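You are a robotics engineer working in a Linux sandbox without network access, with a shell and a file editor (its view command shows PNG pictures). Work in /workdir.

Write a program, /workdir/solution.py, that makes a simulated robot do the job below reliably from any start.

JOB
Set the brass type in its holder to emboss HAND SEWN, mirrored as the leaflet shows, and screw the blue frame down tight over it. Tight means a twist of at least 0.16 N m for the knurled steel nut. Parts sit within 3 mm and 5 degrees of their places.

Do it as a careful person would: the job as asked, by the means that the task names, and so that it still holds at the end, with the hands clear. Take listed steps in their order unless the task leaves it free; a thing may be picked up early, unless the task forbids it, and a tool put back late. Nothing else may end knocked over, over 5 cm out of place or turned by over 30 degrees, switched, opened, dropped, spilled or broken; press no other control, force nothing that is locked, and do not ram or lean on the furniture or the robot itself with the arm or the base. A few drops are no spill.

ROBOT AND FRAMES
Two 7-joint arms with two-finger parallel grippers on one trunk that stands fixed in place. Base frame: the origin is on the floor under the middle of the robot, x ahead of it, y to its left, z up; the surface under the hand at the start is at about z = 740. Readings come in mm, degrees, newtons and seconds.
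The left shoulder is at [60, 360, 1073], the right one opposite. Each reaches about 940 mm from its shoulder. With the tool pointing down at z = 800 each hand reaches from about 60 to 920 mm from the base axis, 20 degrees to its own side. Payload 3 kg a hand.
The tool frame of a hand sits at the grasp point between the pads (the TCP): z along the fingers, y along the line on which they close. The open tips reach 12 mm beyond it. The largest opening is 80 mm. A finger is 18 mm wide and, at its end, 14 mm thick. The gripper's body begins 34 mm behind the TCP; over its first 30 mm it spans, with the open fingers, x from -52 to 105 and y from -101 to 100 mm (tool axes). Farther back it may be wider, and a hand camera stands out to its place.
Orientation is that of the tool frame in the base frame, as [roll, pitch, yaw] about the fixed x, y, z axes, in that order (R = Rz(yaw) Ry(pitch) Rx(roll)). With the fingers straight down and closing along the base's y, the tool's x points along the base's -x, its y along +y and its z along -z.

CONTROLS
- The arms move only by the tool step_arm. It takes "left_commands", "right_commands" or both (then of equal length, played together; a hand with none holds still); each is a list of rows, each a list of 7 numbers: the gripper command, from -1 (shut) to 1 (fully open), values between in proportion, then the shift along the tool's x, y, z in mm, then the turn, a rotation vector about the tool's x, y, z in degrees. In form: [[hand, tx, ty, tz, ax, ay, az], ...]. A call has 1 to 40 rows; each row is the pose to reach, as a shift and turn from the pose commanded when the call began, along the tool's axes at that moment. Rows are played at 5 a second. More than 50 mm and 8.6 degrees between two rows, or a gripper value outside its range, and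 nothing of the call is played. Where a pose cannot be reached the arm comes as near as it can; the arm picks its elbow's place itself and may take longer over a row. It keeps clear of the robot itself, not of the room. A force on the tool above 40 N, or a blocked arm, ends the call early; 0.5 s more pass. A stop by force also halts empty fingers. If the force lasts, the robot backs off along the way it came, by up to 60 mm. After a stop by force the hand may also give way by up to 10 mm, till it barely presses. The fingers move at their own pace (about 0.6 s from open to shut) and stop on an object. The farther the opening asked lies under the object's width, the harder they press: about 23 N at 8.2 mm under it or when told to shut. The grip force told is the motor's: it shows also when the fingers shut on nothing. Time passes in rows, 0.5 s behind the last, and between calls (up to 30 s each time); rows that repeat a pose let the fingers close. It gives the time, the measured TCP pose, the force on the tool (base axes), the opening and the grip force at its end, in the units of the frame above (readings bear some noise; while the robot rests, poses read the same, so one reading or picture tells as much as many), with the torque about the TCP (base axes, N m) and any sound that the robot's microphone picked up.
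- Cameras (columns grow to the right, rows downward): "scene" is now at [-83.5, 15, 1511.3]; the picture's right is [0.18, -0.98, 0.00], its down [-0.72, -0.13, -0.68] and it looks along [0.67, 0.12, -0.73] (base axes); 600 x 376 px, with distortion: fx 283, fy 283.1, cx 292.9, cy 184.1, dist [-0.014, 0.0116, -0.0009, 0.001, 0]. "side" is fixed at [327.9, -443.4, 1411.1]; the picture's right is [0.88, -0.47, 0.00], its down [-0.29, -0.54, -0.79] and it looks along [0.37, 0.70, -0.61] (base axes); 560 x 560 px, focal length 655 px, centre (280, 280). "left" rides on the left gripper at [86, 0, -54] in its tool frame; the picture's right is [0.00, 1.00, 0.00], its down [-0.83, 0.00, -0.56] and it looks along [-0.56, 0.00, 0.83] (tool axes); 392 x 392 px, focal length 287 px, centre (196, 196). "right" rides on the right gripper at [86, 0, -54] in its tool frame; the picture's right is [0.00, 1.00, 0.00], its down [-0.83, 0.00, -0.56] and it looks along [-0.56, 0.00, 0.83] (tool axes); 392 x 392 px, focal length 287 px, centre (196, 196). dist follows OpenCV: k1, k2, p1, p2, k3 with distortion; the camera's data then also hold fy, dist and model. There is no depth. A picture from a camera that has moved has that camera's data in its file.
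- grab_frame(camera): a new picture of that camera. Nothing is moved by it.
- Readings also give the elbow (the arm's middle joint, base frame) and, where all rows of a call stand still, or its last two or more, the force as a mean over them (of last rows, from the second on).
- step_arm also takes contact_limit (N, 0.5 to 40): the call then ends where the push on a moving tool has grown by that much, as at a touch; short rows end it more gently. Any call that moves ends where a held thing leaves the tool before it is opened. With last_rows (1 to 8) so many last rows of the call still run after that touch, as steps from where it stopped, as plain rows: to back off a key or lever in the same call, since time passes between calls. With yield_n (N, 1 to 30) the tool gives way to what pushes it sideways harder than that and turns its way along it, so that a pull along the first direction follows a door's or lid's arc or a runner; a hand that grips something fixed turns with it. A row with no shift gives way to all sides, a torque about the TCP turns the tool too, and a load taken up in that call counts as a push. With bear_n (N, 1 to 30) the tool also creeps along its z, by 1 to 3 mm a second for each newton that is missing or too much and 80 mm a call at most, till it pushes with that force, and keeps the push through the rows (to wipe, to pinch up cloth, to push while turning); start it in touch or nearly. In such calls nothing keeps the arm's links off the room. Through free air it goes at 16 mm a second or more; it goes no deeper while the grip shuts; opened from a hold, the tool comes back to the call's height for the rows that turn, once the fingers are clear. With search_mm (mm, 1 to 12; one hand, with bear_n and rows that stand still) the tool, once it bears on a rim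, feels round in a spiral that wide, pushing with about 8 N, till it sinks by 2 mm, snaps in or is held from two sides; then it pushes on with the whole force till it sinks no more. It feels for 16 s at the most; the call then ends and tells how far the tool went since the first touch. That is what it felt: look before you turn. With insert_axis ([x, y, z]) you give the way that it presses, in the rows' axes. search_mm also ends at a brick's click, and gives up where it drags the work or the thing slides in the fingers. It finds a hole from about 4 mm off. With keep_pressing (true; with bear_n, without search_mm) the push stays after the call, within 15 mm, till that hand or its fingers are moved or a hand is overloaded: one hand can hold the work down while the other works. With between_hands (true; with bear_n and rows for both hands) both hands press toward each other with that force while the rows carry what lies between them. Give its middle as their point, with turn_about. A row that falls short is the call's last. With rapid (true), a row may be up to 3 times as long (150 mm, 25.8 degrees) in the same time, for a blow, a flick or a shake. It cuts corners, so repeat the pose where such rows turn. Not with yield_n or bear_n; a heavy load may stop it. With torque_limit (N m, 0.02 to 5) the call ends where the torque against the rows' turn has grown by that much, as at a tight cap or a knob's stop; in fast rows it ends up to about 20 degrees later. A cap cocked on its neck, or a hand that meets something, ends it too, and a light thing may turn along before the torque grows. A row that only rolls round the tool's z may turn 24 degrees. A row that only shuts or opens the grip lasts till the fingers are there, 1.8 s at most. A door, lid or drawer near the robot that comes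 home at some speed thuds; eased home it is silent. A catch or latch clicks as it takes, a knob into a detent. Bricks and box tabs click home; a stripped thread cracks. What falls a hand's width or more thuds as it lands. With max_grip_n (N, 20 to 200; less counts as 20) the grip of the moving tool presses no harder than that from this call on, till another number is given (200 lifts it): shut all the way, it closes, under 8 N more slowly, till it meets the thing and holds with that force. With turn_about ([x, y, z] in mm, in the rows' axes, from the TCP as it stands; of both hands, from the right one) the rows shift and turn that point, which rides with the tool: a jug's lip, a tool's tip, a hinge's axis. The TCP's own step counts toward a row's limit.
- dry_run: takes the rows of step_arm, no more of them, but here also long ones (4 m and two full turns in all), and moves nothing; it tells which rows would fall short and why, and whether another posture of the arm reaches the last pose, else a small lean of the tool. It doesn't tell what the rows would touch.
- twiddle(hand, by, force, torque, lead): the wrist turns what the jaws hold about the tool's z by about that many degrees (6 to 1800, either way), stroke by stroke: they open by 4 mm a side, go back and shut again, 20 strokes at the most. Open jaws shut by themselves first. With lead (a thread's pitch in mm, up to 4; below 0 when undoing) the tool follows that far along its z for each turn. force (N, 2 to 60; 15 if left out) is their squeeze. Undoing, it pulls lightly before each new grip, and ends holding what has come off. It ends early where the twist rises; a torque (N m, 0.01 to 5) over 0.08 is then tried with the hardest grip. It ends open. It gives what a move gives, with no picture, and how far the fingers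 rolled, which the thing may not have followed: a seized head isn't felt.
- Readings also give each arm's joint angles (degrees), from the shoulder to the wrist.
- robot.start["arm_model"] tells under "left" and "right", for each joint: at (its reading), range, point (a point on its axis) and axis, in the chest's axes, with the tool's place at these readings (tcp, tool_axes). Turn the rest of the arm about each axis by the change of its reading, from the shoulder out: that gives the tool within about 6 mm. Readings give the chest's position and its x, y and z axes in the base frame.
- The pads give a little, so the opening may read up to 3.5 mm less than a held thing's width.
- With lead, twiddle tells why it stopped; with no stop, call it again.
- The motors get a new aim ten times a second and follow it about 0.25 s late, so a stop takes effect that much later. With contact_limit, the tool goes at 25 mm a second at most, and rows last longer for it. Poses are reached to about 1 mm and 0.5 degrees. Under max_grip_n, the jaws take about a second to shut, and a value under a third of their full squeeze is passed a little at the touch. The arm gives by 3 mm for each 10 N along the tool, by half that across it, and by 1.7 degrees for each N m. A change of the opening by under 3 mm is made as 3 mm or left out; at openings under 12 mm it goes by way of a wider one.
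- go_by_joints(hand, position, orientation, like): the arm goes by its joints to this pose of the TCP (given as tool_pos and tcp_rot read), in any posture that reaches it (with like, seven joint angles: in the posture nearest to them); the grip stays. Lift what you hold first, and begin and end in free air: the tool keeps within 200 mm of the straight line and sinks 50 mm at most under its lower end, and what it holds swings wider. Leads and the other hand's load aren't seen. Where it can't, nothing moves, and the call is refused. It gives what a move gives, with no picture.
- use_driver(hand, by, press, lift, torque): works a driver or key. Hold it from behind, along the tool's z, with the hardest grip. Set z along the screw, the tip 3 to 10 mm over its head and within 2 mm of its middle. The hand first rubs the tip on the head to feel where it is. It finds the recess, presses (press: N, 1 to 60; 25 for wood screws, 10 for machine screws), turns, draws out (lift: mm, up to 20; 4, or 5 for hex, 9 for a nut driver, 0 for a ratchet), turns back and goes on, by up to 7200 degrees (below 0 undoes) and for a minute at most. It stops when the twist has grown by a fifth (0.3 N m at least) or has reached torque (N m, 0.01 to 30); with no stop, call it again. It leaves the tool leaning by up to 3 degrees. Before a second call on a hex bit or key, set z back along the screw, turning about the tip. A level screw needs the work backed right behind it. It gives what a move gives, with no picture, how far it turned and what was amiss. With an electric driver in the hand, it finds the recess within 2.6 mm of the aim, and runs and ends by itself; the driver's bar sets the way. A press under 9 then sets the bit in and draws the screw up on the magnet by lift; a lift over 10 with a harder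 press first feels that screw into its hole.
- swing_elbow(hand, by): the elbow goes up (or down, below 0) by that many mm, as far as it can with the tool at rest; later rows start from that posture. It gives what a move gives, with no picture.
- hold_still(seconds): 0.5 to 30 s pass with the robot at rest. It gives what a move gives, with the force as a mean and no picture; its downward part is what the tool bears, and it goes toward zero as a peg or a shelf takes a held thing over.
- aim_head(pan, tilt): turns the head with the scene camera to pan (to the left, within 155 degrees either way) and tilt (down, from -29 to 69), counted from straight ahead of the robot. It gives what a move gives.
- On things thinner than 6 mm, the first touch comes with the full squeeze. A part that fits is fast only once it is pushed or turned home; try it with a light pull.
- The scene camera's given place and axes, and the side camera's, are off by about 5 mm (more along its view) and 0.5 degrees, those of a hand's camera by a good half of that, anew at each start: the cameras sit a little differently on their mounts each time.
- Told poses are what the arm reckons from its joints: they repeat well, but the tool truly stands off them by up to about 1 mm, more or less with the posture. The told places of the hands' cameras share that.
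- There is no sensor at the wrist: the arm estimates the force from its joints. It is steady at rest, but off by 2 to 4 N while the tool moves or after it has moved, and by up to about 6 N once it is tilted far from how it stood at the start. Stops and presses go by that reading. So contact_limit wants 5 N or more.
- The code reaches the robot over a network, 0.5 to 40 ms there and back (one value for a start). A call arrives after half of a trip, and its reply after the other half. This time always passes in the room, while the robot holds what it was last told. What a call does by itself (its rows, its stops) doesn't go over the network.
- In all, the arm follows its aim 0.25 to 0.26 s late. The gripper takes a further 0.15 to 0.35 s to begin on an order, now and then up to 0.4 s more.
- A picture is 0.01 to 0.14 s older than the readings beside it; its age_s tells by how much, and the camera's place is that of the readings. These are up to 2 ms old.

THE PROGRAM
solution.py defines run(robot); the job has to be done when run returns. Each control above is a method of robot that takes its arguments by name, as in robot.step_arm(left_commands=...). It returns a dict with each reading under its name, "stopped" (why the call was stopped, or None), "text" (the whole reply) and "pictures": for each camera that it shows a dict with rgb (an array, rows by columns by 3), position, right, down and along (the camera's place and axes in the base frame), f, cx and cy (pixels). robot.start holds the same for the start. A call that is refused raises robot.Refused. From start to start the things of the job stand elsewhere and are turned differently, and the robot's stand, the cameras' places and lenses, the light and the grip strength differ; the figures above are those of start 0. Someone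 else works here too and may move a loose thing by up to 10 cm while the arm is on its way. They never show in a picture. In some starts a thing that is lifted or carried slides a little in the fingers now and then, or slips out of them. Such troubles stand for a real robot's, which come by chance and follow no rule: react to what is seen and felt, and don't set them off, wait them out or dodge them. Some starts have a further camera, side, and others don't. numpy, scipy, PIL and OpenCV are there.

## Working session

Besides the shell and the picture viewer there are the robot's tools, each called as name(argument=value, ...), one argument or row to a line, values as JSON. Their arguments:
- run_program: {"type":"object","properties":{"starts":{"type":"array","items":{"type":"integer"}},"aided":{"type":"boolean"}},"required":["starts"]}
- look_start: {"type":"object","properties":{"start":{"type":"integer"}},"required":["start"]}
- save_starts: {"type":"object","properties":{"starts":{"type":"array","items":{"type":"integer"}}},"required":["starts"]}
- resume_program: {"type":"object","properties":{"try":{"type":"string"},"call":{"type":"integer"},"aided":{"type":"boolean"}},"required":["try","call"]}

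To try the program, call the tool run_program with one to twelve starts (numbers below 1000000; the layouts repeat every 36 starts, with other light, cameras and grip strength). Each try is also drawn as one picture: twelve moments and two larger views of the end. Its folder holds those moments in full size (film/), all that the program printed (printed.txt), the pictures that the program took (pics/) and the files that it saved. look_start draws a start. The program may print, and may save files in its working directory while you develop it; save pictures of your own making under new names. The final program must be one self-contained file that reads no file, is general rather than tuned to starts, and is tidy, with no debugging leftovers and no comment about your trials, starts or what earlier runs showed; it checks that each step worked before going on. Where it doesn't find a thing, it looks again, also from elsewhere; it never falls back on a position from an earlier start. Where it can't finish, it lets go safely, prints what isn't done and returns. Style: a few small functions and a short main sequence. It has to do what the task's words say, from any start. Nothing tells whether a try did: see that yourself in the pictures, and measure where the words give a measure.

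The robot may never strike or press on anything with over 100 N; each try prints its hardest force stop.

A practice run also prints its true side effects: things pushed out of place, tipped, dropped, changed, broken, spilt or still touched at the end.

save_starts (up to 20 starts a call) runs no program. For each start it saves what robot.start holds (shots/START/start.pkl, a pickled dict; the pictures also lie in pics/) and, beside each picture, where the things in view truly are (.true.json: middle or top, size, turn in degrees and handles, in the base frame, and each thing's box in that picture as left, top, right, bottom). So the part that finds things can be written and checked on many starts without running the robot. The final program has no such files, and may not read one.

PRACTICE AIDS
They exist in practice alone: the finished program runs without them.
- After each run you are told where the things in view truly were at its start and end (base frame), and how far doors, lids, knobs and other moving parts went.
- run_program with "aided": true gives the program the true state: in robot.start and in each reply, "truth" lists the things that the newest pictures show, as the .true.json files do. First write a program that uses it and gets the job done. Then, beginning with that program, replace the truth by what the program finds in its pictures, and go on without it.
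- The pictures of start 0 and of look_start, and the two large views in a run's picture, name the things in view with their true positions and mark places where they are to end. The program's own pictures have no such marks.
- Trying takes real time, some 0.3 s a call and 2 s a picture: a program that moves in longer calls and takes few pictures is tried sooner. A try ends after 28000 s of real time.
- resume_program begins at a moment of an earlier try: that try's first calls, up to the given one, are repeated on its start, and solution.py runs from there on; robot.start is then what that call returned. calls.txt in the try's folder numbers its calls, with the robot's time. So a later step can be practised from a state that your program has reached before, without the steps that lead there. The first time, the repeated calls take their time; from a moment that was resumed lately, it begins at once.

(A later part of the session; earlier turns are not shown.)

```bash
cd /workdir && cat src/g_bench.py src/h_handle.py
```

```text
# ---------------------------------------------------------------- the bench

def filled(corners, spacing):
    """Points all over the faces of a box."""
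    low, high = corners.min(0), corners.max(0)
    points = grid(*[np.linspace(a, b, int((b - a) / spacing) + 2) for a, b in zip(low, high)])
    return points[((points == low) | (points == high)).any(1)]


HAND = np.concatenate([filled(box(52, 204, -60, -36), 10), filled(box(66, 204, -105, -60), 14),
                       filled(box(24, 50, -100, -47, x=-42), 10), filled(box(100, 140, -150, -105, y=-20), 20),
                       filled(box(100, 100, -290, -150), 30),
                       apply(shift(86, 0, -54) @ turn(y=-34), filled(box(26, 30, -22, 0), 8))])
FINGERS = np.r_[filled(box(20, 15, -9, 12, y=7.5), 4), filled(box(22, 20, -36, -20, y=17), 7)]


def clearance(heights, tool, opening):
    """How far the hand stays above a map of heights."""
    fingers = FINGERS + [0, opening / 2, 0]
    points = apply(tool, np.r_[HAND, fingers, fingers * [1, -1, 1]]) - MAP[0, 0]
    cells = np.clip(np.int32(points[:, :2].round()), 0, np.array(heights.shape) - 1)
    return np.min(points[:, 2] - heights[tuple(cells.T)])


def raised(heights, bodies):
    """A map of heights, in cells of 1 mm, with these convex bodies standing on it."""
    tops = np.zeros_like(heights)
    for body in sorted((body - MAP[0, 0] for body in bodies), key=lambda body: body[:, 2].max()):
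        paint(tops, body[:, 1::-1], body[:, 2].max())
    return np.maximum(heights, tops)


class Bench:
    """The two arms, and what is known of the things before them."""

    def __init__(self, robot):
        self.left, self.right = self.arms = [Arm(robot, "left"), Arm(robot, "right")]
        self.holder = self.frame = self.leaflet = None
        self.loose = []                 # blocks and nuts that lie about
        self.fitted = []                # parts on the holder, each with its pose in the holder's frame
        self.spots = []                 # places that are still to be looked at
        self.needed = list(ROW) + ["nut", "nut"]
        self.bare = None                # the map of bare table top
        self.ground = np.zeros(np.int32(np.array(MAP.shape[:2]) * CELL), np.float32)

    def map_ground(self, views):
        """Notes the bare table top, and the heights of what stays on it: trays, the frame's rest and the leaflet."""
        self.bare = np.uint8(chart(views, "table", TRAY / 2) > 0.5)
        trays = cv2.morphologyEx(np.uint8(chart(views, "table", TRAY) < 0.5), cv2.MORPH_OPEN, np.ones((28, 28)))
        x, y, _ = np.moveaxis(apply(inv(self.leaflet.pose), MAP), 2, 0)
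        leaflet = np.clip((y + 6) * 2.75, 0, 270) * (abs(x) < 218)
        ground = cv2.resize(np.float32(np.maximum(trays * TRAY, leaflet)), self.ground.shape[::-1], interpolation=cv2.INTER_NEAREST)
        self.ground = raised(ground, [apply(self.frame.pose, body) for body in FRAME_REST])

    def things(self):
        fitted = [Thing(part.name, part.shape, self.holder.pose @ place) for part, place in self.fitted]
        return [self.holder] + [self.frame] * (self.frame is not None) + self.loose + fitted

    def heights(self, without):
        bodies = [apply(t.pose, body) for t in self.things() if t is not without for body in t.shape.bodies]
        return raised(self.ground, bodies + [circle(20, 40 if kind == "block" else 19) + spot for kind, spot in self.spots])

    def route(self, arm, start, goal):
        """Poses that lead up from start, across well clear of the leaflet, and down to goal."""
        height = max(TRAVEL, min(start[2, 3], goal[2, 3]))
        ends = [at([*pose[:2, 3], max(height, pose[2, 3])], pose) for pose in (start, goal)]
        for back in (0, 50, 100, 150):
            stops = [start, ends[0], shift(x=-back) @ ends[0], shift(x=-back) @ ends[1], ends[1], goal]
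            if gap(at([*start[:2, 3], goal[2, 3]], start), goal) < 8 and np.linalg.norm(rotvec(inv(start) @ goal)) < 8:
                stops = [start, goal]
            poses = [pose for a, b in zip(stops, stops[1:]) if not np.allclose(a, b, atol=0.01) for pose in arm.path(a, b)]
            if all(clearance(self.ground, pose, arm.opening) > 0 for pose in poses if pose[2, 3] >= TRAVEL):
                break
        return poses + [goal]

    def can_visit(self, arm, goals):
        legs = zip([arm.aim] + goals, goals)
        return all(map(arm.reaches, goals)) and arm.can_follow([pose for a, b in legs for pose in self.route(arm, a, b)])

    def travel(self, arm, goal):
        """Brings an arm to a pose in free air, with the other one out of its way."""
        other = self.right if arm is self.left else self.left
        if goal is not arm.rest and gap(other.pose, other.rest) > 30:
            self.travel(other, other.rest)
        stopped = arm.play(self.route(arm, arm.aim, goal) + [goal] * 2)
        arm.aim = arm.pose
        if stopped or gap(arm.pose, goal) > 12:
            raise Trouble(f"the {arm.name} arm did not get where it should: {stopped}")

    def views(self, arm, poses):
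        views = []
        for pose in poses:
            arm.opening = SHUT if arm.load else 80.0
            self.travel(arm, pose)
            views.append(arm.look())
        return views


# ---------------------------------------------------------------- looking

def overview(bench, aside=0, yaw=0):
    """Pictures of the whole work place, from high up."""
    views = []
    for arm, near, far in ((bench.right, 60, -180), (bench.left, 540, 300)):
        corners = ((600, near), (400, near), (400, far), (600, far))
        views += bench.views(arm, [shift(x, y + aside, TABLE + 260) @ turn(z=yaw * arm.side) @ DOWN for x, y in corners])
    return views


def survey(bench):
    """Finds the holder, the frame and the leaflet, sets the cameras right by them, and notes where parts may lie."""
    views = overview(bench)
    try:
        bench.holder, bench.frame, bench.leaflet = find_holder(views), find_frame(views), find_leaflet(views)
    except Trouble:
        views = overview(bench, 60, -25)
        bench.holder, bench.frame, bench.leaflet = find_holder(views), find_frame(views), find_leaflet(views)
    over = bench.frame.middle + [0, 0, 95]
    around = bench.views(bench.left, [shift(*over) @ turn(z=bench.left.easy_yaw(over) + yaw) @ DOWN for yaw in (110, 0, -110)])
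    calibrate(bench.arms, [bench.holder, bench.frame], views + around)
    bench.map_ground(views)
    note_spots(bench, views)


def note_spots(bench, views, near=None):
    """Lists the places that show a part of which nothing is known yet: all on this work place, or those near a point."""
    def is_new(spot):
        x, y, _ = apply(inv(bench.leaflet.pose), spot)
        known = [t.middle for t in bench.things() if t.shape not in (HOLDER, FRAME)] + [place for _, place in bench.spots]
        return not (y > -3 and abs(x) < 320) and all(np.linalg.norm((spot - place)[:2]) > 15 for place in known)

    spots = [(kind, spot) for kind, spot in find_spots(views) if is_new(spot)]
    if near is None:
        spots = ranked((spot[1], kind, spot) for kind, spot in spots if abs(spot[1] - bench.holder.middle[1]) < 485)
    else:
        spots = ranked((-np.linalg.norm((spot - near)[:2]), kind, spot) for kind, spot in spots)
        spots = [found for found in spots if found[0] > -220]
    bench.spots = [(kind, spot) for _, kind, spot in spots] + bench.spots


def look_at(bench, point, distance=1.0, arms=None):
    """Two pictures of a point from different sides, by whichever hand gets there best."""
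    arms = arms or (bench.arms if point[1] > 0 else bench.arms[::-1])
    for pitch, yaw, arm in product((0, 15, 30), (0, -35, 35, -70, 70), arms):
        frame = shift(*point[:2], TABLE + 16) @ turn(z=heading(point - arm.shoulder) + yaw) @ turn(y=-pitch)
        poses = [frame @ shift(*np.multiply(eye, distance) + [86, 0, -54]) @ DOWN for eye in ((-50, -25, 134), (-120, 25, 134))]
        if all(clearance(bench.ground, pose, 80) > 12 for pose in poses) and bench.can_visit(arm, poses):
            return bench.views(arm, poses)
    raise Trouble("a place is out of reach for the cameras")


def inspect(bench, kind, spot):
    """Takes a close look at a spot, and notes the part that lies there."""
    part = (find_nut if kind == "nut" else find_block)(spot, look_at(bench, spot))
    if part and all(np.linalg.norm(part.middle - thing.middle) > 10 for thing in bench.things()):
        bench.loose.append(part)


def search_near(bench, point):
    note_spots(bench, look_at(bench, point, 2.2), point)


def lacking(bench, kind):
    """Whether more nuts, or more blocks, are needed than are known."""
    known = Counter(part.name for part in bench.loose)
    missing = Counter(bench.needed) - known
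    nuts = missing.pop("nut", 0)
    return nuts > 0 if kind == "nut" else sum(missing.values()) > known[UNREAD]


def find_part(bench, name):
    """A loose part of this name; for a sign that shows nowhere, the unread block that is nearest in width."""
    for aside, yaw in ((60, -25), (-60, -50), (None, None)):
        while wanted := [k for k, (kind, _) in enumerate(bench.spots) if lacking(bench, kind)]:
            inspect(bench, *bench.spots.pop(wanted[0]))
        parts = [(-gap(part.pose, bench.holder.pose), part) for part in bench.loose if part.name == name]
        if not parts and name != "nut":
            parts = [(-abs(np.ptp(p.shape.corners[:, 0]) - SIGNS[name][0]), p) for p in bench.loose if p.name == UNREAD]
        if parts:
            return best_of(parts)[1]
        if aside:
            note_spots(bench, overview(bench, aside, yaw))
    raise Missing(f"no {name} was found")

# ---------------------------------------------------------------- taking things up and setting them down

ATTITUDES = [turn(), turn(y=90), turn(y=-90), turn(x=100), turn(x=-100)]     # upright, and lying on each side
IN_HAND = (4, 0.3, 2, 0.4, 6, 0.3)      # the spread of a held thing's pose, in the tool's axes


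@dataclass
class Grasp:
    arm: Arm
    tool: np.ndarray
    opening: float
    grip: np.ndarray                    # the tool's pose in the thing's frame, once the fingers have squared it


def workable(tool, roll=0.6):
    """Whether the hand points down enough, with its camera not too low."""
    return abs(tool[2, 1]) < roll and -0.66 < tool[2, 0] < 0.88 and tool[2, 2] < -0.45


def grasp_at(arm, heights, pose, grip, opening, slack, skew=0):
    """The grasp with this grip, lifted by up to slack to clear what is about; None if there is none."""
    tool = at((pose @ grip)[:3, 3], turn(z=skew) @ pose @ grip)
    if not arm.reaches(tool):
        return None
    lift = max(0, 1.2 - min(clearance(heights, tool @ shift(z=back), opening) for back in (0, -16)))
    return Grasp(arm, shift(z=lift) @ tool, opening, inv(pose) @ shift(z=lift) @ pose @ grip) if lift <= slack else None


def ways_to_move(bench, part, pose, heights):
    """Grasps on a part that lies at pose, each with the attitude in which it can be set down; the best first."""
    nut = part.name == "nut"
    width, _, height = np.ptp(part.shape.corners, axis=0)
    top, ways = apply(pose, part.shape.corners)[:, 2].max(), []
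    for spin, lean in product(range(0, 360, 30 if nut else 90), range(-180, 180, 5)):
        grip = shift(z=min(26, height - 2)) @ turn(z=spin) @ turn(y=lean) @ DOWN
        tool, span = pose @ grip, width if spin % 180 else 21
        for attitude, skew, play in product(ATTITUDES[:1 if nut else 5], (0,) if nut else (0, -15, 15, -30, 30), (10, 6)):
            if workable(tool) and workable(attitude @ grip, 0.1):
                cost = tilt(attitude) + tilt(tool @ DOWN) / 2 + 6 * abs(skew) - 3 * play + 10 * (spin % 180 > 0 and not nut)
                ways.append((-cost, grip, span + play + 0.45 * abs(skew), skew, attitude))
    for (_, grip, opening, skew, attitude), arm in product(ranked(ways), bench.arms):
        tip = apply(pose @ grip, [[9, 0, 12], [-9, 0, 12]])[:, 2].min()
        grasp = grasp_at(arm, heights, pose, grip, opening, min(10, top - 7 - tip), skew)
        if grasp:
            yield grasp, attitude


def free_places(bench, heights):
    """Points on the bare table with room around them, before both arms; the best first."""
    bare = bench.bare * (cv2.resize(heights, MAP.shape[1::-1], interpolation=cv2.INTER_AREA) == 0)
    room = np.minimum(cv2.distanceTransform(np.uint8(bare), cv2.DIST_L2, 5) * CELL, 110)
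    worth = np.where(room > 45, room - np.linalg.norm(MAP[..., :2] - [450, 60], axis=2) / 3, -999)
    return peaks(np.float32(worth[:, :]), -60, 50)[:6]


def resting_places(bench, part, attitude, heights):
    """Poses in which to leave a part in this attitude, so that the left hand can go on with it."""
    low = apply(attitude, part.shape.corners)[:, 2].min() - part.shape.corners[:, 2].min()
    for place in free_places(bench, heights):
        upright = tilt(attitude) < 1
        best = heading(bench.holder.pose[:, 0]) if upright else bench.left.easy_yaw(place) - 70 - heading(attitude[:, 2])
        for yaw in sorted(range(-150, 181, 30), key=abs)[:12 if upright else 5]:
            pose = shift(*place - [0, 0, low]) @ turn(z=best + yaw) @ at(-apply(attitude, part.shape.middle) * [1, 1, 0], attitude)
            if upright or any(tilt(then) < 1 for _, then in islice(ways_to_move(bench, part, pose, heights), 1)):
                yield pose


def take(bench, thing, grasp):
    """Takes a thing up, after a last look at where it is."""
    arm, approach = grasp.arm, inv(thing.pose) @ grasp.tool
    arm.opening = grasp.opening
    bench.travel(arm, shift(z=50) @ grasp.tool)
    pose, met = fit(thing.shape, thing.pose, [arm.look()], FLAT, reaches=(7, 5, 4, 3, 2))
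    if met < 0.4 or gap(pose, thing.pose) > 6:
        raise Lost(thing, f"the {thing.name} is no longer where it was")
    thing.pose = pose
    tool = pose @ approach
    if arm.play(arm.path(arm.aim, tool @ shift(z=-16), 12) + arm.path(tool @ shift(z=-16), tool, 6) + [tool] * 2, contact_limit=12):
        raise Lost(thing, f"the fingers met something on their way to the {thing.name}")
    arm.set_fingers(SHUT)
    if not 8 < arm.width < grasp.opening - 2:
        raise Lost(thing, f"the fingers did not shut on the {thing.name}")
    arm.load, arm.grip = thing, grasp.grip
    bench.loose = [part for part in bench.loose if part is not thing]


def check_grip(arm, view):
    """Measures how the load sits in the fingers now. Returns the share of its edges that are met."""
    shape, pose = arm.load.shape, view.tool @ inv(arm.grip)
    starts = [view.tool @ shift(x, 0, z) @ turn(y=y) @ inv(arm.grip) for x, z, y in
              ((0, 0, 0), (3, 0, 0), (-3, 0, 0), (0, 4, 0), (0, 8, 0), (0, 0, 12), (0, 0, -12))]
    met, pose = best_of(fit(shape, start, [view], IN_HAND, view.tool, (8, 6, 4, 3, 2))[::-1] for start in starts[:1])
    if met < 0.55:
        met, pose = best_of(fit(shape, start, [view], IN_HAND, view.tool, (8, 6, 4, 3, 2))[::-1] for start in starts)
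    arm.grip = inv(pose) @ view.tool
    return met


def let_go(bench, arm, opening):
    arm.load = None
    arm.set_fingers(opening)
    bench.travel(arm, shift(z=45) @ arm.aim)


def set_down(bench, arm, pose):
    """Sets the load on the table at pose, and looks how it came to rest."""
    part = arm.load
    bench.travel(arm, shift(z=20) @ pose @ arm.grip)
    arm.move(shift(z=-3) @ pose @ arm.grip, 3, contact_limit=7)
    let_go(bench, arm, arm.width + 12)
    inspect(bench, "nut" if part.name == "nut" else "block", apply(pose, part.shape.middle) * [1, 1, 0] + [0, 0, TABLE])


def find_place(bench, grasp, poses, heights, visits):
    """The first of the poses at which the arm can leave what it holds, after these visits."""
    for pose in poses:
        tool = pose @ grasp.grip
        if clearance(heights, tool, grasp.opening) > 1.5 and bench.can_visit(grasp.arm, visits + [tool]):
            return pose
    return None


def restage(bench, part):
    """Moves a part to where the left hand can take it better, standing it up if that can be done."""
    heights, places = bench.heights(part), {}
    for grasp, attitude in islice(ways_to_move(bench, part, part.pose, heights), 150):
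        if id(attitude) not in places:
            places[id(attitude)] = list(islice(resting_places(bench, part, attitude, heights), 24 if tilt(attitude) < 1 else 6))
        if not bench.can_visit(grasp.arm, [grasp.tool]):
            continue
        pose = find_place(bench, grasp, places[id(attitude)], heights, [grasp.tool])
        if pose is not None:
            take(bench, part, grasp)
            return set_down(bench, grasp.arm, pose)
    raise Missing(f"the {part.name} cannot be grasped where it lies")


def fetch(bench, name, choices):
    """Gets a part into the left hand. choices(part) lists the grips that will do, each with the pose it is to go to."""
    for _ in range(6):
        part = find_part(bench, name)
        heights = bench.heights(part)
        for play, (grip, goal) in product((10, 6), choices(part) if part.name == name else []):
            grasp = workable(part.pose @ grip) and grasp_at(bench.left, heights, part.pose, grip, 21 + play, 2)
            if grasp and clearance(bench.ground, goal @ grip, 30) > 0 and bench.can_visit(bench.left, [grasp.tool, goal @ grip]):
                take(bench, part, grasp)
                return goal
        restage(bench, part)
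    raise Trouble(f"the {name} did not come to hand")
```

```bash
cd /workdir && cat src/i_job.py hooks.py
```

```text
# ---------------------------------------------------------------- the job

def sight_holder(bench, view):
    """Measures where the holder stands in a picture."""
    others = [(t.shape, t.pose) for t in bench.things()[1:]]
    if view.arm.load:
        others.append((view.arm.load.shape, view.tool @ inv(view.arm.grip)))
    pose, met = fit(HOLDER, bench.holder.pose, [view], (2, 2, 0.01, 0.01, 0.01, 1), reaches=(6, 4, 3, 2), blocked=others)
    if met < 0.15:
        raise Lost(bench.holder, "the holder is no longer where it was")
    bench.holder.pose = pose


def hover(bench, place, above):
    """Brings the load near a place on the holder, and measures both in one picture."""
    arm = bench.left
    bench.travel(arm, bench.holder.pose @ shift(*above) @ place @ arm.grip)
    view = arm.look()
    if check_grip(arm, view) < 0.3:
        raise Trouble(f"the {arm.load.name} sits badly in the fingers")
    sight_holder(bench, view)


def offset(bench, place):
    """Where the load is from a place on the holder, along the holder's axes."""
    arm = bench.left
    return (inv(bench.holder.pose) @ arm.pose @ inv(arm.grip) - place)[:3, 3]


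def lower(bench, place, start, tries, step):
    """Lowers the load from start above a place on the holder till it sits, with these sideways tries."""
    arm = bench.left
    for x, y in tries:
        goal = bench.holder.pose @ shift(x, y) @ place @ arm.grip
        arm.move(shift(z=start) @ goal)
        arm.move(shift(z=-1) @ goal, step, contact_limit=9)
        if offset(bench, place)[2] < 1.8:
            return
        arm.move(shift(z=start - offset(bench, place)[2]) @ arm.aim)
    raise Trouble(f"the {arm.load.name} does not go down")


def check_seat(bench, thing, place):
    """Looks whether a thing sits in its place on the holder, and notes it there."""
    view = bench.left.look()
    goal, others = bench.holder.pose @ place, [(t.shape, t.pose) for t in bench.things()]
    thing.pose, met = fit(thing.shape, goal, [view], (2, 1, 2, 2, 2, 2), blocked=others)
    if met < 0.3 or gap(thing.pose, goal) > 2.8 or tilt(thing.pose) > 5:
        raise Lost(thing, f"the {thing.name} does not sit in its place")
    bench.fitted.append((thing, place))


def set_block(bench, index):
    """Sets a block in the channel, close against the one before it."""
    arm, sign = bench.left, ROW[index]
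    width = SIGNS[sign][0]
    slot = shift(sum(SIGNS[s][0] for s in ROW[:index]) + (width - CHANNEL) / 2, 0, FLOOR)
    aside = np.clip(10.5 - width / 2, 0, 3.5) if index else 0

    def choices(_):
        places = [slot @ turn(z=spin) for spin in ((0, 180) if sign in SYMMETRIC else (0,))]
        tools = [slot @ shift(aside, 0, 25) @ turn(z=spin) @ DOWN for spin in (0, 180)]
        tools.sort(key=lambda tool: abs(arm.yaw(bench.holder.pose @ tool) - arm.easy_yaw(bench.holder.middle)))
        return [(inv(place) @ tool, bench.holder.pose @ place) for tool in tools for place in places]

    goal = fetch(bench, sign, choices)
    place = inv(bench.holder.pose) @ goal
    hover(bench, place, (0, 0, 45))
    last = index == len(ROW) - 1
    room = 0.6 if last else 3
    lower(bench, place, 36, [(room + x, y) for x, y in ((0, 0), (1, 0), (0, 1), (0, -1), (-1, 0))], 5)
    if not last:
        arm.move(bench.holder.pose @ shift(-1.2, 0, 0.2) @ place @ arm.grip, 1.2)
        arm.move(bench.holder.pose @ place @ arm.grip)
    block = arm.load
    let_go(bench, arm, 30)
    check_seat(bench, block, place)
    bench.needed.remove(sign)


def set_frame(bench):
    """Lays the frame over the type and onto the studs."""
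    arm, frame = bench.left, bench.frame
    heights = bench.heights(frame)
    place = shift(z=DECK) @ turn(z=0 if frame.pose[:3, 0] @ bench.holder.pose[:3, 0] > 0 else 180)
    grips = [turn(z=spin) @ shift(-14, 0, 12.4) @ DOWN for spin in (0, 180)]
    grips.sort(key=lambda grip: abs(arm.yaw(frame.pose @ grip) - arm.easy_yaw(frame.middle)))
    grasps = [grasp_at(arm, heights, frame.pose, grip, opening, 1.5) for opening in (56, 50) for grip in grips]
    grasps = [grasp for grasp in grasps if grasp and bench.can_visit(arm, [grasp.tool, bench.holder.pose @ place @ grasp.grip])]
    if not grasps:
        raise Missing("the frame cannot be grasped where it lies")
    take(bench, frame, grasps[0])
    bench.frame = None
    hover(bench, place, (0, 60 * np.sign(apply(inv(bench.holder.pose), frame.middle)[1]), 50))
    arm.move(bench.holder.pose @ shift(z=45) @ place @ arm.grip)
    lower(bench, place, 26, [(0, 0), (0, 1), (0, -1), (1, 0), (-1, 0), (1, 1), (-1, -1), (1, -1), (-1, 1)], 3)
    let_go(bench, arm, 54)
    check_seat(bench, frame, place)


def start_nut(bench, tip):
    """Sets the held nut on the tip of a stud, till it sinks onto the thread."""
    arm = bench.left
    for _ in range(3):
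        hover(bench, tip, (0, 0, 22))
        goal = bench.holder.pose @ tip @ arm.grip
        arm.move(shift(z=3) @ goal)
        arm.move(shift(z=-4.5) @ goal, 1, contact_limit=6)
        if offset(bench, tip)[2] > -1.8:
            arm.play([arm.aim] * 10, bear_n=10, search_mm=3)
        if -5 < offset(bench, tip)[2] < -1.8 and np.hypot(*offset(bench, tip)[:2]) < 3.5:
            return
    raise Trouble("the nut does not go onto its stud")


def stroke(arm, axis, angle, step, sink=0.0, **options):
    """Turns the tool clockwise about the upright through the point axis."""
    count = int(np.ceil(abs(angle) / step))
    about = [shift(*axis) @ shift(z=-sink * k / count) @ turn(z=-angle * k / count) @ shift(*-axis) for k in range(1, count + 1)]
    return arm.play([move @ arm.aim for move in about], **options)


def regrip(arm, tool):
    arm.set_fingers(29)
    stroke(arm, arm.aim[:3, 3], arm.yaw(arm.aim) - arm.yaw(tool), 20)
    arm.move(tool)
    arm.set_fingers(SHUT)


def screw_nut(bench, side):
    """Starts a nut on one of the studs, runs it down onto the frame and tightens it."""
    arm = bench.left
    stud = apply(bench.holder.pose, [side * STUD, 0, STUD_TOP])
    wound = turn(z=arm.easy_yaw(stud) + STROKE / 2)

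    def choices(nut):
        grips = [(spin, shift(z=13.6) @ turn(z=spin) @ DOWN) for spin in range(0, 360, 15)]
        grips.sort(key=lambda g: abs(arm.yaw(nut.pose @ g[1]) - arm.easy_yaw(nut.middle)) + 400 * abs((nut.pose @ g[1])[2, 1]))
        return [(grip, shift(*stud) @ wound @ turn(z=-spin)) for spin, grip in grips]

    goal = fetch(bench, "nut", choices)
    tip, nut = inv(bench.holder.pose) @ goal, arm.load
    start_nut(bench, tip)
    axis, reach = (arm.pose @ inv(arm.grip))[:3, 3], arm.grip[2, 3]
    stroke(arm, axis, STROKE, 20, bear_n=4)
    arm.load = None
    seat = TABLE + DECK + 5
    for k in range(1, int(((axis[2] - seat) / PITCH + 1.5) * 360 / STROKE)):
        height = max(axis[2] - k * PITCH * STROKE / 360, seat) + 13.6
        regrip(arm, shift(*axis[:2], height) @ wound @ DOWN)
        if arm.width < 17:
            raise Lost(nut, "the nut came off its stud")
        stroke(arm, axis, STROKE, 17, PITCH * STROKE / 360 * (height > seat + 14))
    for k in range(5):
        regrip(arm, shift(*axis[:2], seat + 13.6) @ turn(z=arm.yaw(arm.aim) + 5) @ DOWN)
        stroke(arm, axis, 12, 2)
    let_go(bench, arm, 32)
    check_seat(bench, nut, shift(side * STUD, 0, DECK + 5))
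    bench.needed.remove("nut")


def recover(bench, trouble):
    """Empties the hands, and looks for what has gone astray."""
    astray = [(trouble.thing, trouble.thing.middle)] if isinstance(trouble, Lost) else []
    for arm in bench.arms:
        part = arm.load
        if part and arm.width < 6:
            astray.append((part, arm.pose[:3, 3]))
            arm.load = None
        elif part:
            heights = bench.heights(part)
            grasp = Grasp(arm, arm.pose, arm.width + 12, arm.grip)
            set_down(bench, arm, find_place(bench, grasp, resting_places(bench, part, turn(), heights), heights, []))
        if gap(arm.pose, arm.rest) > 30:
            let_go(bench, arm, max(arm.opening, arm.width + 8))
    for thing, point in astray:
        bench.loose = [part for part in bench.loose if part is not thing]
        if thing.name == "holder":
            bench.holder = find_holder(look_at(bench, point, 2.4))
        elif thing.name == "frame":
            bench.frame = find_frame(look_at(bench, point, 2.4))
        else:
            search_near(bench, point)


def persist(bench, step, *arguments):
    """Does a step, and after a mishap does it again."""
    for _ in range(5):
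        try:
            return step(bench, *arguments)
        except Trouble as trouble:
            print("Trying again:", trouble)
            recover(bench, trouble)
    raise Missing("it went wrong time and again")


def run(robot):
    bench = Bench(robot)
    steps = [("the survey of the bench", survey)]
    steps += [(f"block {k + 1} ({sign})", set_block, k) for k, sign in enumerate(ROW)]
    steps += [("the frame", set_frame), ("the first nut", screw_nut, -1), ("the second nut", screw_nut, 1)]
    try:
        while steps:
            persist(bench, *steps[0][1:])
            steps.pop(0)
    except (Trouble, Missing, robot.Refused) as trouble:
        print(f"Stopped, as {trouble}. Not done:", ", ".join(step[0] for step in steps))
    for arm in bench.arms:
        bench.travel(arm, arm.rest)


# ======== development hooks
import pickle as _pk, time as _time, traceback as _tb, builtins as _bi
np.set_printoptions(precision=1, suppress=True, linewidth=200)
_LOG = open('log.txt', 'w'); _PICS = []; _S = dict(t=0, n=0, truth=[], depth=0)
def _log(*a): _bi.print('%6.1f #%d' % (_S['t'], _S['n']), ' ' * _S['depth'], *a, file=_LOG, flush=True)
def print(*a): _bi.print(*a); _log('PRINT', *a)
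def _fmt(x):
    if isinstance(x, np.ndarray) and x.shape == (4, 4): return '<%s y%.1f t%.1f>' % (x[:3, 3] - [0, 0, TABLE * (x[2, 3] > 500)], heading(x[:, 0]), tilt(x))
    if isinstance(x, Thing): return x.name + _fmt(x.pose)
    if isinstance(x, Grasp): return 'G(%s %s o%.0f)' % (x.arm.name, _fmt(x.tool), x.opening)
    if isinstance(x, (Arm,)): return x.name
    if isinstance(x, (Bench, View, Shape)) or callable(x): return ''
    if isinstance(x, (list, tuple)): return '(' + ' '.join(_fmt(y) for y in x[:4]) + ')'
    if isinstance(x, float): return '%.2f' % x
    return str(x)
class _Robot:
    def __init__(s, r): s._r = r; s.start = r.start; s.Refused = r.Refused
    def __getattr__(s, k):
        def f(**kw):
            try: r = getattr(s._r, k)(**kw)
            except s.Refused as e: _log('REFUSED', k, e); raise
            finally: _S['n'] += 1
            _S['t'] = r.get('time', _S['t']); _S['r'] = r if 'left_tool_pos' in r else _S.get('r')
            if k == 'grab_frame': _S['pic'] = r['pictures'][kw['camera']]; _S['truth'] = r.get('truth', [])
            if k == 'dry_run' and 'fall short' in r['text']: _log('dry:', r['text'][:150].replace('\n', ' '))
            if k == 'step_arm':
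                h = 'left' if 'left_commands' in kw else 'right'; o = {a: b for a, b in kw.items() if 'commands' not in a}
                _log('.', h[0], len(kw[h + '_commands']), o or '', np.array(r[h + '_tool_pos']), 'F', np.array(r[h + '_contact_force']), 'Tz', r[h + '_torque'][2], 'w', r[h + '_gripper_width'], r[h + '_grasp_force'], 'j', np.round(r[h + '_joint angles']).astype(int), (r['stopped'] or '')[:130], r.get('sound', ''))
            return r
        return f
def _wrap(name, result=True):
    f = globals()[name]
    def g(*a, **k):
        _log(name, *[_fmt(x) for x in a]); _S['depth'] += 1
        try: r = f(*a, **k)
        finally: _S['depth'] -= 1
        if r is not None and result: _log(name, '->', _fmt(r))
        return r
    globals()[name] = g
for _n in 'survey inspect find_block find_nut search_near restage take set_down check_grip hover lower check_seat set_block set_frame screw_nut start_nut recover find_holder find_frame find_leaflet'.split(): _wrap(_n)
_fit = fit
def fit(shape, pose, views, spread, *a, **k):
    r = _fit(shape, pose, views, spread, *a, **k)
    if len(views) == 1:
        near = [t for t in _S['truth'] if np.linalg.norm(np.array(t['centre']) - apply(r[0], shape.middle)) < 12]
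        _log('  fit', _fmt(r[0]), 'met %.2f' % r[1], 'moved', (inv(pose) @ r[0])[:3, 3], rotvec(inv(pose) @ r[0]), [(t['name'][:8], t['centre'], t['yaw'], t['tilt']) for t in near])
        _PICS[-1]['fits'].append((shape.points, r[0]))
    return r
_look = Arm.look
def _lk(self):
    v = _look(self); _PICS.append(dict(_S['pic'], tcp=self.pose, w=self.width, arm=self.name, lens=self.lens, truth=_S['truth'], fits=[], t=_S['t'], n=_S['n'])); _log('pic', len(_PICS) - 1); return v
Arm.look = _lk
_run = run
def run(robot):
    t0 = _time.process_time()
    try: _run(_Robot(robot))
    except Exception: _log(_tb.format_exc()); _bi.print(_tb.format_exc()[-700:])
    _bi.print('t', _S['t'], 'calls', _S['n'], 'pics', len(_PICS), 'cpu', round(_time.process_time() - t0))
    for p in _PICS: p['rgb'] = cv2.imencode('.png', p['rgb'])[1]
    _pk.dump(_PICS, open('pics.pkl', 'wb'))
```

```bash
cd /workdir && ls runs/013_start37 && grep -v ' \. [lr] ' runs/013_start37/log.txt | cut -c1-220 | tail -130
```

```text
calls.txt
film
film.png
log.txt
pics
pics.pkl
printed.txt
solution.py
 326.4 #227    pic 66
 326.4 #227      fit <[655.9 198.6  12.5] y-89.2 t1.6> met 0.71 moved [0.3 0.7 0.5] [1.5 0.3 0.9] [('blank sp', [655.0, 199.0, 765.0], 90.0, 0)]
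 326.4 #227  set_block  6
 326.4 #228   take  D<[571.6 -94.5   1.9] y94.3 t0.4> G(left <[571.6 -92.8  26.9] y94.3 t179.6> o31)
 329.5 #230    pic 67
 329.5 #230      fit <[571.4 -93.8   1.9] y93.9 t0.4> met 0.78 moved [0.8 0.2 0. ] [ 0.  -0.  -0.4] [('letter d', [571.0, -94.0, 756.0], 94.0, 0)]
 333.9 #232   hover  <[15.6  0.  12. ] y0.0 t0.0> (0 0 45)
 340.8 #235    pic 68
 340.8 #235    check_grip left 
 340.8 #235       fit <[655.  184.6  55.7] y-90.3 t0.7> met 0.68 moved [ 0.2  0.2 -1.3] [ 0.  -0.8 -0. ] [('letter d', [655.0, 185.0, 811.0], -90.0, 0)]
 340.8 #235    check_grip -> 0.68
 340.8 #235      fit <[655.4 199.6   0. ] y-90.0 t0.0> met 0.81 moved [0.1 0.2 0. ] [-0.  0.  0.] [('type hol', [702.0, 200.0, 758.0], -90.0, 0)]
 340.8 #235   lower  <[15.6  0.  12. ] y0.0 t0.0> 36 ((3 0) (4 0) (3 1) (3 -1)) 5
 351.0 #241   check_seat  D<[571.4 -93.8   1.9] y93.9 t0.4> <[15.6  0.  12. ] y0.0 t0.0>
 351.0 #242    pic 69
 351.0 #242      fit <[655.2 183.5  13.4] y-89.6 t0.4> met 0.79 moved [ 0.5 -0.2  1.4] [0.2 0.4 0.4] [('letter d', [655.0, 184.0, 768.0], -90.0, 0)]
 351.0 #242  set_block  7
 351.0 #243   dry: left hand would fall short: row 9, 10, 11, 12, 13, 14 (row 9: joint 7 at its end (1 is at the shoulder); short by 21.0 mm and 155.0 degrees; another p
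 351.0 #244   dry: left hand would fall short: row 9, 10, 11, 12, 13, 14 (row 9: joint 7 at its end (1 is at the shoulder); short by 21.0 mm and 155.0 degrees; another p
 351.0 #244   restage  N<[447.9 -82.5  -0.1] y89.6 t0.0>
 351.0 #246    take  N<[447.9 -82.5  -0.1] y89.6 t0.0> G(right <[447.9 -82.5  25.9] y-90.4 t180.0> o31)
 358.8 #249     pic 70
 358.8 #249       fit <[448.2 -81.3  -0.1] y90.0 t0.0> met 0.65 moved [ 1.1 -0.3  0. ] [0.  0.  0.4] [('letter n', [447.0, -82.0, 756.0], 90.0, 0)]
 363.1 #251    set_down  right <[447.5 -82.5   0. ] y-60.0 t0.0>
 374.6 #256     inspect  block [447.5 -82.5 740. ]
 378.6 #259      pic 71
 380.2 #261      pic 72
 380.2 #261      find_block [447.5 -82.5 740. ] ( )
 380.2 #261      find_block -> N<[448.  -82.    2.2] y119.2 t0.2>
 380.2 #262   dry: left hand would fall short: row 9, 10, 11, 12, 13, 14, 15, 16 (row 9: the arm would meet the other arm; short by 15.0 mm and 81.0 degrees; another pos
 380.2 #263   dry: left hand would fall short: row 7, 8, 9, 10, 11, 12 (row 7: the arm would meet the other arm; short by 16.0 mm and 2.0 degrees; another posture of the
 380.2 #264   dry: left hand would fall short: row 9, 10, 11, 12, 13, 14, 15, 16 (row 9: the arm would meet the other arm; short by 15.0 mm and 81.0 degrees; another pos
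 380.2 #265   dry: left hand would fall short: row 7, 8, 9, 10, 11, 12 (row 7: the arm would meet the other arm; short by 16.0 mm and 2.0 degrees; another posture of the
 380.2 #265   restage  N<[448.  -82.    2.2] y119.2 t0.2>
 380.2 #266    dry: left hand would fall short: row 12, 13, 14, 15, 16, 17 (row 12: the arm would meet the other arm; short by 10.0 mm and 80.0 degrees; no clear posture 
 380.2 #268    take  N<[448.  -82.    2.2] y119.2 t0.2> G(right <[448.1 -81.9  28.2] y-60.8 t179.8> o31)
 385.9 #270     pic 73
 385.9 #270       fit <[448.4 -81.6   2.2] y119.5 t0.2> met 0.77 moved [ 0.2 -0.6  0. ] [-0.   0.   0.3] [('letter n', [448.0, -82.0, 756.0], -60.0, 0)]
 390.1 #272    set_down  right <[447.5 -82.5   0. ] y-60.0 t0.0>
 402.1 #277     inspect  block [447.5 -82.5 740. ]
 405.9 #280      pic 74
 407.5 #282      pic 75
 407.5 #282      find_block [447.5 -82.5 740. ] ( )
 407.5 #282      find_block -> N<[448.2 -83.5   1.7] y119.7 t0.3>
 407.5 #283   dry: left hand would fall short: row 9, 10, 11, 12, 13, 14, 15, 16 (row 9: the arm would meet the other arm; short by 15.0 mm and 80.0 degrees; another pos
 407.5 #284   dry: left hand would fall short: row 7, 8, 9, 10, 11, 12 (row 7: the arm would meet the other arm; short by 21.0 mm and 2.0 degrees; another posture of the
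 407.5 #285   dry: left hand would fall short: row 9, 10, 11, 12, 13, 14, 15, 16 (row 9: the arm would meet the other arm; short by 15.0 mm and 80.0 degrees; another pos
 407.5 #286   dry: left hand would fall short: row 7, 8, 9, 10, 11, 12 (row 7: the arm would meet the other arm; short by 21.0 mm and 2.0 degrees; another posture of the
 407.5 #286   restage  N<[448.2 -83.5   1.7] y119.7 t0.3>
 407.5 #287    dry: left hand would fall short: row 12, 13, 14, 15, 16, 17 (row 12: the arm would meet the other arm; short by 10.0 mm and 80.0 degrees; no clear posture 
 407.5 #289    take  N<[448.2 -83.5   1.7] y119.7 t0.3> G(right <[448.1 -83.4  27.7] y-60.3 t179.7> o31)
 414.3 #291     pic 76
 414.3 #291       fit <[448.3 -82.9   1.7] y120.0 t0.3> met 0.77 moved [ 0.4 -0.4  0. ] [-0.  -0.   0.3] [('letter n', [448.0, -83.0, 756.0], 120.0, 0)]
 418.5 #293    set_down  right <[447.5 -82.5   0. ] y-60.0 t0.0>
 430.8 #298     inspect  block [447.5 -82.5 740. ]
 434.8 #301      pic 77
 436.3 #303      pic 78
 436.3 #303      find_block [447.5 -82.5 740. ] ( )
 436.3 #303      find_block -> N<[447.8 -82.6   1.9] y118.7 t0.2>
 436.3 #304   dry: left hand would fall short: row 9, 10, 11, 12, 13, 14, 15, 16 (row 9: the arm would meet the other arm; short by 15.0 mm and 78.0 degrees; another pos
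 436.3 #305   dry: left hand would fall short: row 7, 8, 9, 10, 11, 12 (row 7: the arm would meet the other arm; short by 22.0 mm and 2.0 degrees; another posture of the
 436.3 #306   dry: left hand would fall short: row 9, 10, 11, 12, 13, 14, 15, 16 (row 9: the arm would meet the other arm; short by 15.0 mm and 78.0 degrees; another pos
 436.3 #307   dry: left hand would fall short: row 7, 8, 9, 10, 11, 12 (row 7: the arm would meet the other arm; short by 22.0 mm and 2.0 degrees; another posture of the
 436.3 #307   restage  N<[447.8 -82.6   1.9] y118.7 t0.2>
 436.3 #308    dry: left hand would fall short: row 12, 13, 14, 15, 16, 17 (row 12: the arm would meet the other arm; short by 10.0 mm and 78.0 degrees; no clear posture 
 436.3 #310    take  N<[447.8 -82.6   1.9] y118.7 t0.2> G(right <[447.8 -82.5  27.9] y-61.3 t179.8> o31)
 443.0 #312     pic 79
 443.0 #312       fit <[448.3 -82.    1.9] y119.3 t0.2> met 0.79 moved [ 0.3 -0.8  0. ] [-0.   0.   0.6] [('letter n', [447.0, -82.0, 756.0], -60.0, 0)]
 447.3 #314    set_down  right <[447.5 -82.5   0. ] y-60.0 t0.0>
 459.5 #319     inspect  block [447.5 -82.5 740. ]
 463.3 #322      pic 80
 464.9 #324      pic 81
 464.9 #324      find_block [447.5 -82.5 740. ] ( )
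 464.9 #324      find_block -> N<[447.7 -83.3   2.1] y119.6 t0.3>
 464.9 #325   dry: left hand would fall short: row 9, 10, 11, 12, 13, 14, 15, 16 (row 9: the arm would meet the other arm; short by 15.0 mm and 79.0 degrees; another pos
 464.9 #326   dry: left hand would fall short: row 7, 8, 9, 10, 11, 12 (row 7: the arm would meet the other arm; short by 33.0 mm and 3.0 degrees; another posture of the
 464.9 #327   dry: left hand would fall short: row 9, 10, 11, 12, 13, 14, 15, 16 (row 9: the arm would meet the other arm; short by 15.0 mm and 79.0 degrees; another pos
 464.9 #328   dry: left hand would fall short: row 7, 8, 9, 10, 11, 12 (row 7: the arm would meet the other arm; short by 33.0 mm and 3.0 degrees; another posture of the
 464.9 #328   restage  N<[447.7 -83.3   2.1] y119.6 t0.3>
 464.9 #329    dry: left hand would fall short: row 12, 13, 14, 15, 16, 17 (row 12: the arm would meet the other arm; short by 10.0 mm and 80.0 degrees; no clear posture 
 464.9 #331    take  N<[447.7 -83.3   2.1] y119.6 t0.3> G(right <[447.6 -83.2  28.1] y-60.4 t179.7> o31)
 471.5 #333     pic 82
 471.5 #333       fit <[447.9 -83.    2.1] y120.1 t0.3> met 0.77 moved [ 0.2 -0.3  0. ] [-0.  -0.   0.6] [('letter n', [447.0, -83.0, 756.0], 120.0, 0)]
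 476.0 #335    set_down  right <[447.5 -82.5   0. ] y-60.0 t0.0>
 488.4 #340     inspect  block [447.5 -82.5 740. ]
 492.2 #343      pic 83
 494.0 #345      pic 84
 494.0 #345      find_block [447.5 -82.5 740. ] ( )
 494.0 #345      find_block -> N<[448.2 -83.5   2.2] y119.2 t0.1>
 494.0 #346   dry: left hand would fall short: row 9, 10, 11, 12, 13, 14, 15, 16 (row 9: the arm would meet the other arm; short by 15.0 mm and 80.0 degrees; another pos
 494.0 #347   dry: left hand would fall short: row 7, 8, 9, 10, 11, 12 (row 7: the arm would meet the other arm; short by 22.0 mm and 2.0 degrees; another posture of the
 494.0 #348   dry: left hand would fall short: row 9, 10, 11, 12, 13, 14, 15, 16 (row 9: the arm would meet the other arm; short by 15.0 mm and 80.0 degrees; another pos
 494.0 #349   dry: left hand would fall short: row 7, 8, 9, 10, 11, 12 (row 7: the arm would meet the other arm; short by 22.0 mm and 2.0 degrees; another posture of the
 494.0 #349   restage  N<[448.2 -83.5   2.2] y119.2 t0.1>
 494.0 #350    dry: left hand would fall short: row 12, 13, 14, 15, 16, 17 (row 12: the arm would meet the other arm; short by 10.0 mm and 80.0 degrees; no clear posture 
 494.0 #352    take  N<[448.2 -83.5   2.2] y119.2 t0.1> G(right <[448.2 -83.4  28.2] y-60.8 t179.9> o31)
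 499.7 #354     pic 85
 499.7 #354       fit <[448.6 -83.    2.2] y119.6 t0.1> met 0.78 moved [ 0.2 -0.6  0. ] [-0.   0.   0.4] [('letter n', [448.0, -83.0, 756.0], -60.0, 0)]
 504.0 #356    set_down  right <[447.5 -82.5   0. ] y-60.0 t0.0>
 516.4 #361     inspect  block [447.5 -82.5 740. ]
 520.3 #364      pic 86
 521.9 #366      pic 87
 521.9 #366      find_block [447.5 -82.5 740. ] ( )
 521.9 #366      find_block -> N<[447.7 -82.6   1.7] y119.1 t0.1>
 521.9 #366  PRINT Trying again: the N did not come to hand
 521.9 #366  recover  the N did not come to hand
 521.9 #366   REFUSED step_arm 1.2000000000000002 is not a number from -1 to 1
 521.9 #367  PRINT Stopped, as 1.2000000000000002 is not a number from -1 to 1. Not done: block 8 (N), block 9 (A), block 10 (H), block 11 (diamond), the frame, the first nut, the second nut
 525.0 #368  REFUSED step_arm 1.2000000000000002 is not a number from -1 to 1
 525.0 #369  Traceback (most recent call last):
  File "solution.py", line 1223, in run
    try: _run(_Robot(robot))
         ~~~~^^^^^^^^^^^^^^^
  File "solution.py", line 1165, in run
    bench.travel(arm, arm.rest)
    ~~~~~~~~~~~~^^^^^^^^^^^^^^^
  File "solution.py", line 705, in travel
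    stopped = arm.play(self.route(arm, arm.aim, goal) + [goal] * 2)
  File "solution.py", line 394, in play
    reply = self.robot.step_arm(**self.rows(part), **options)
  File "solution.py", line 1187, in f
    try: r = getattr(s._r, k)(**kw)
             ~~~~~~~~~~~~~~~~^^^^^^
    return self._answer()
           ~~~~~~~~~~~~^^
Refused: 1.2000000000000002 is not a number from -1 to 1
```

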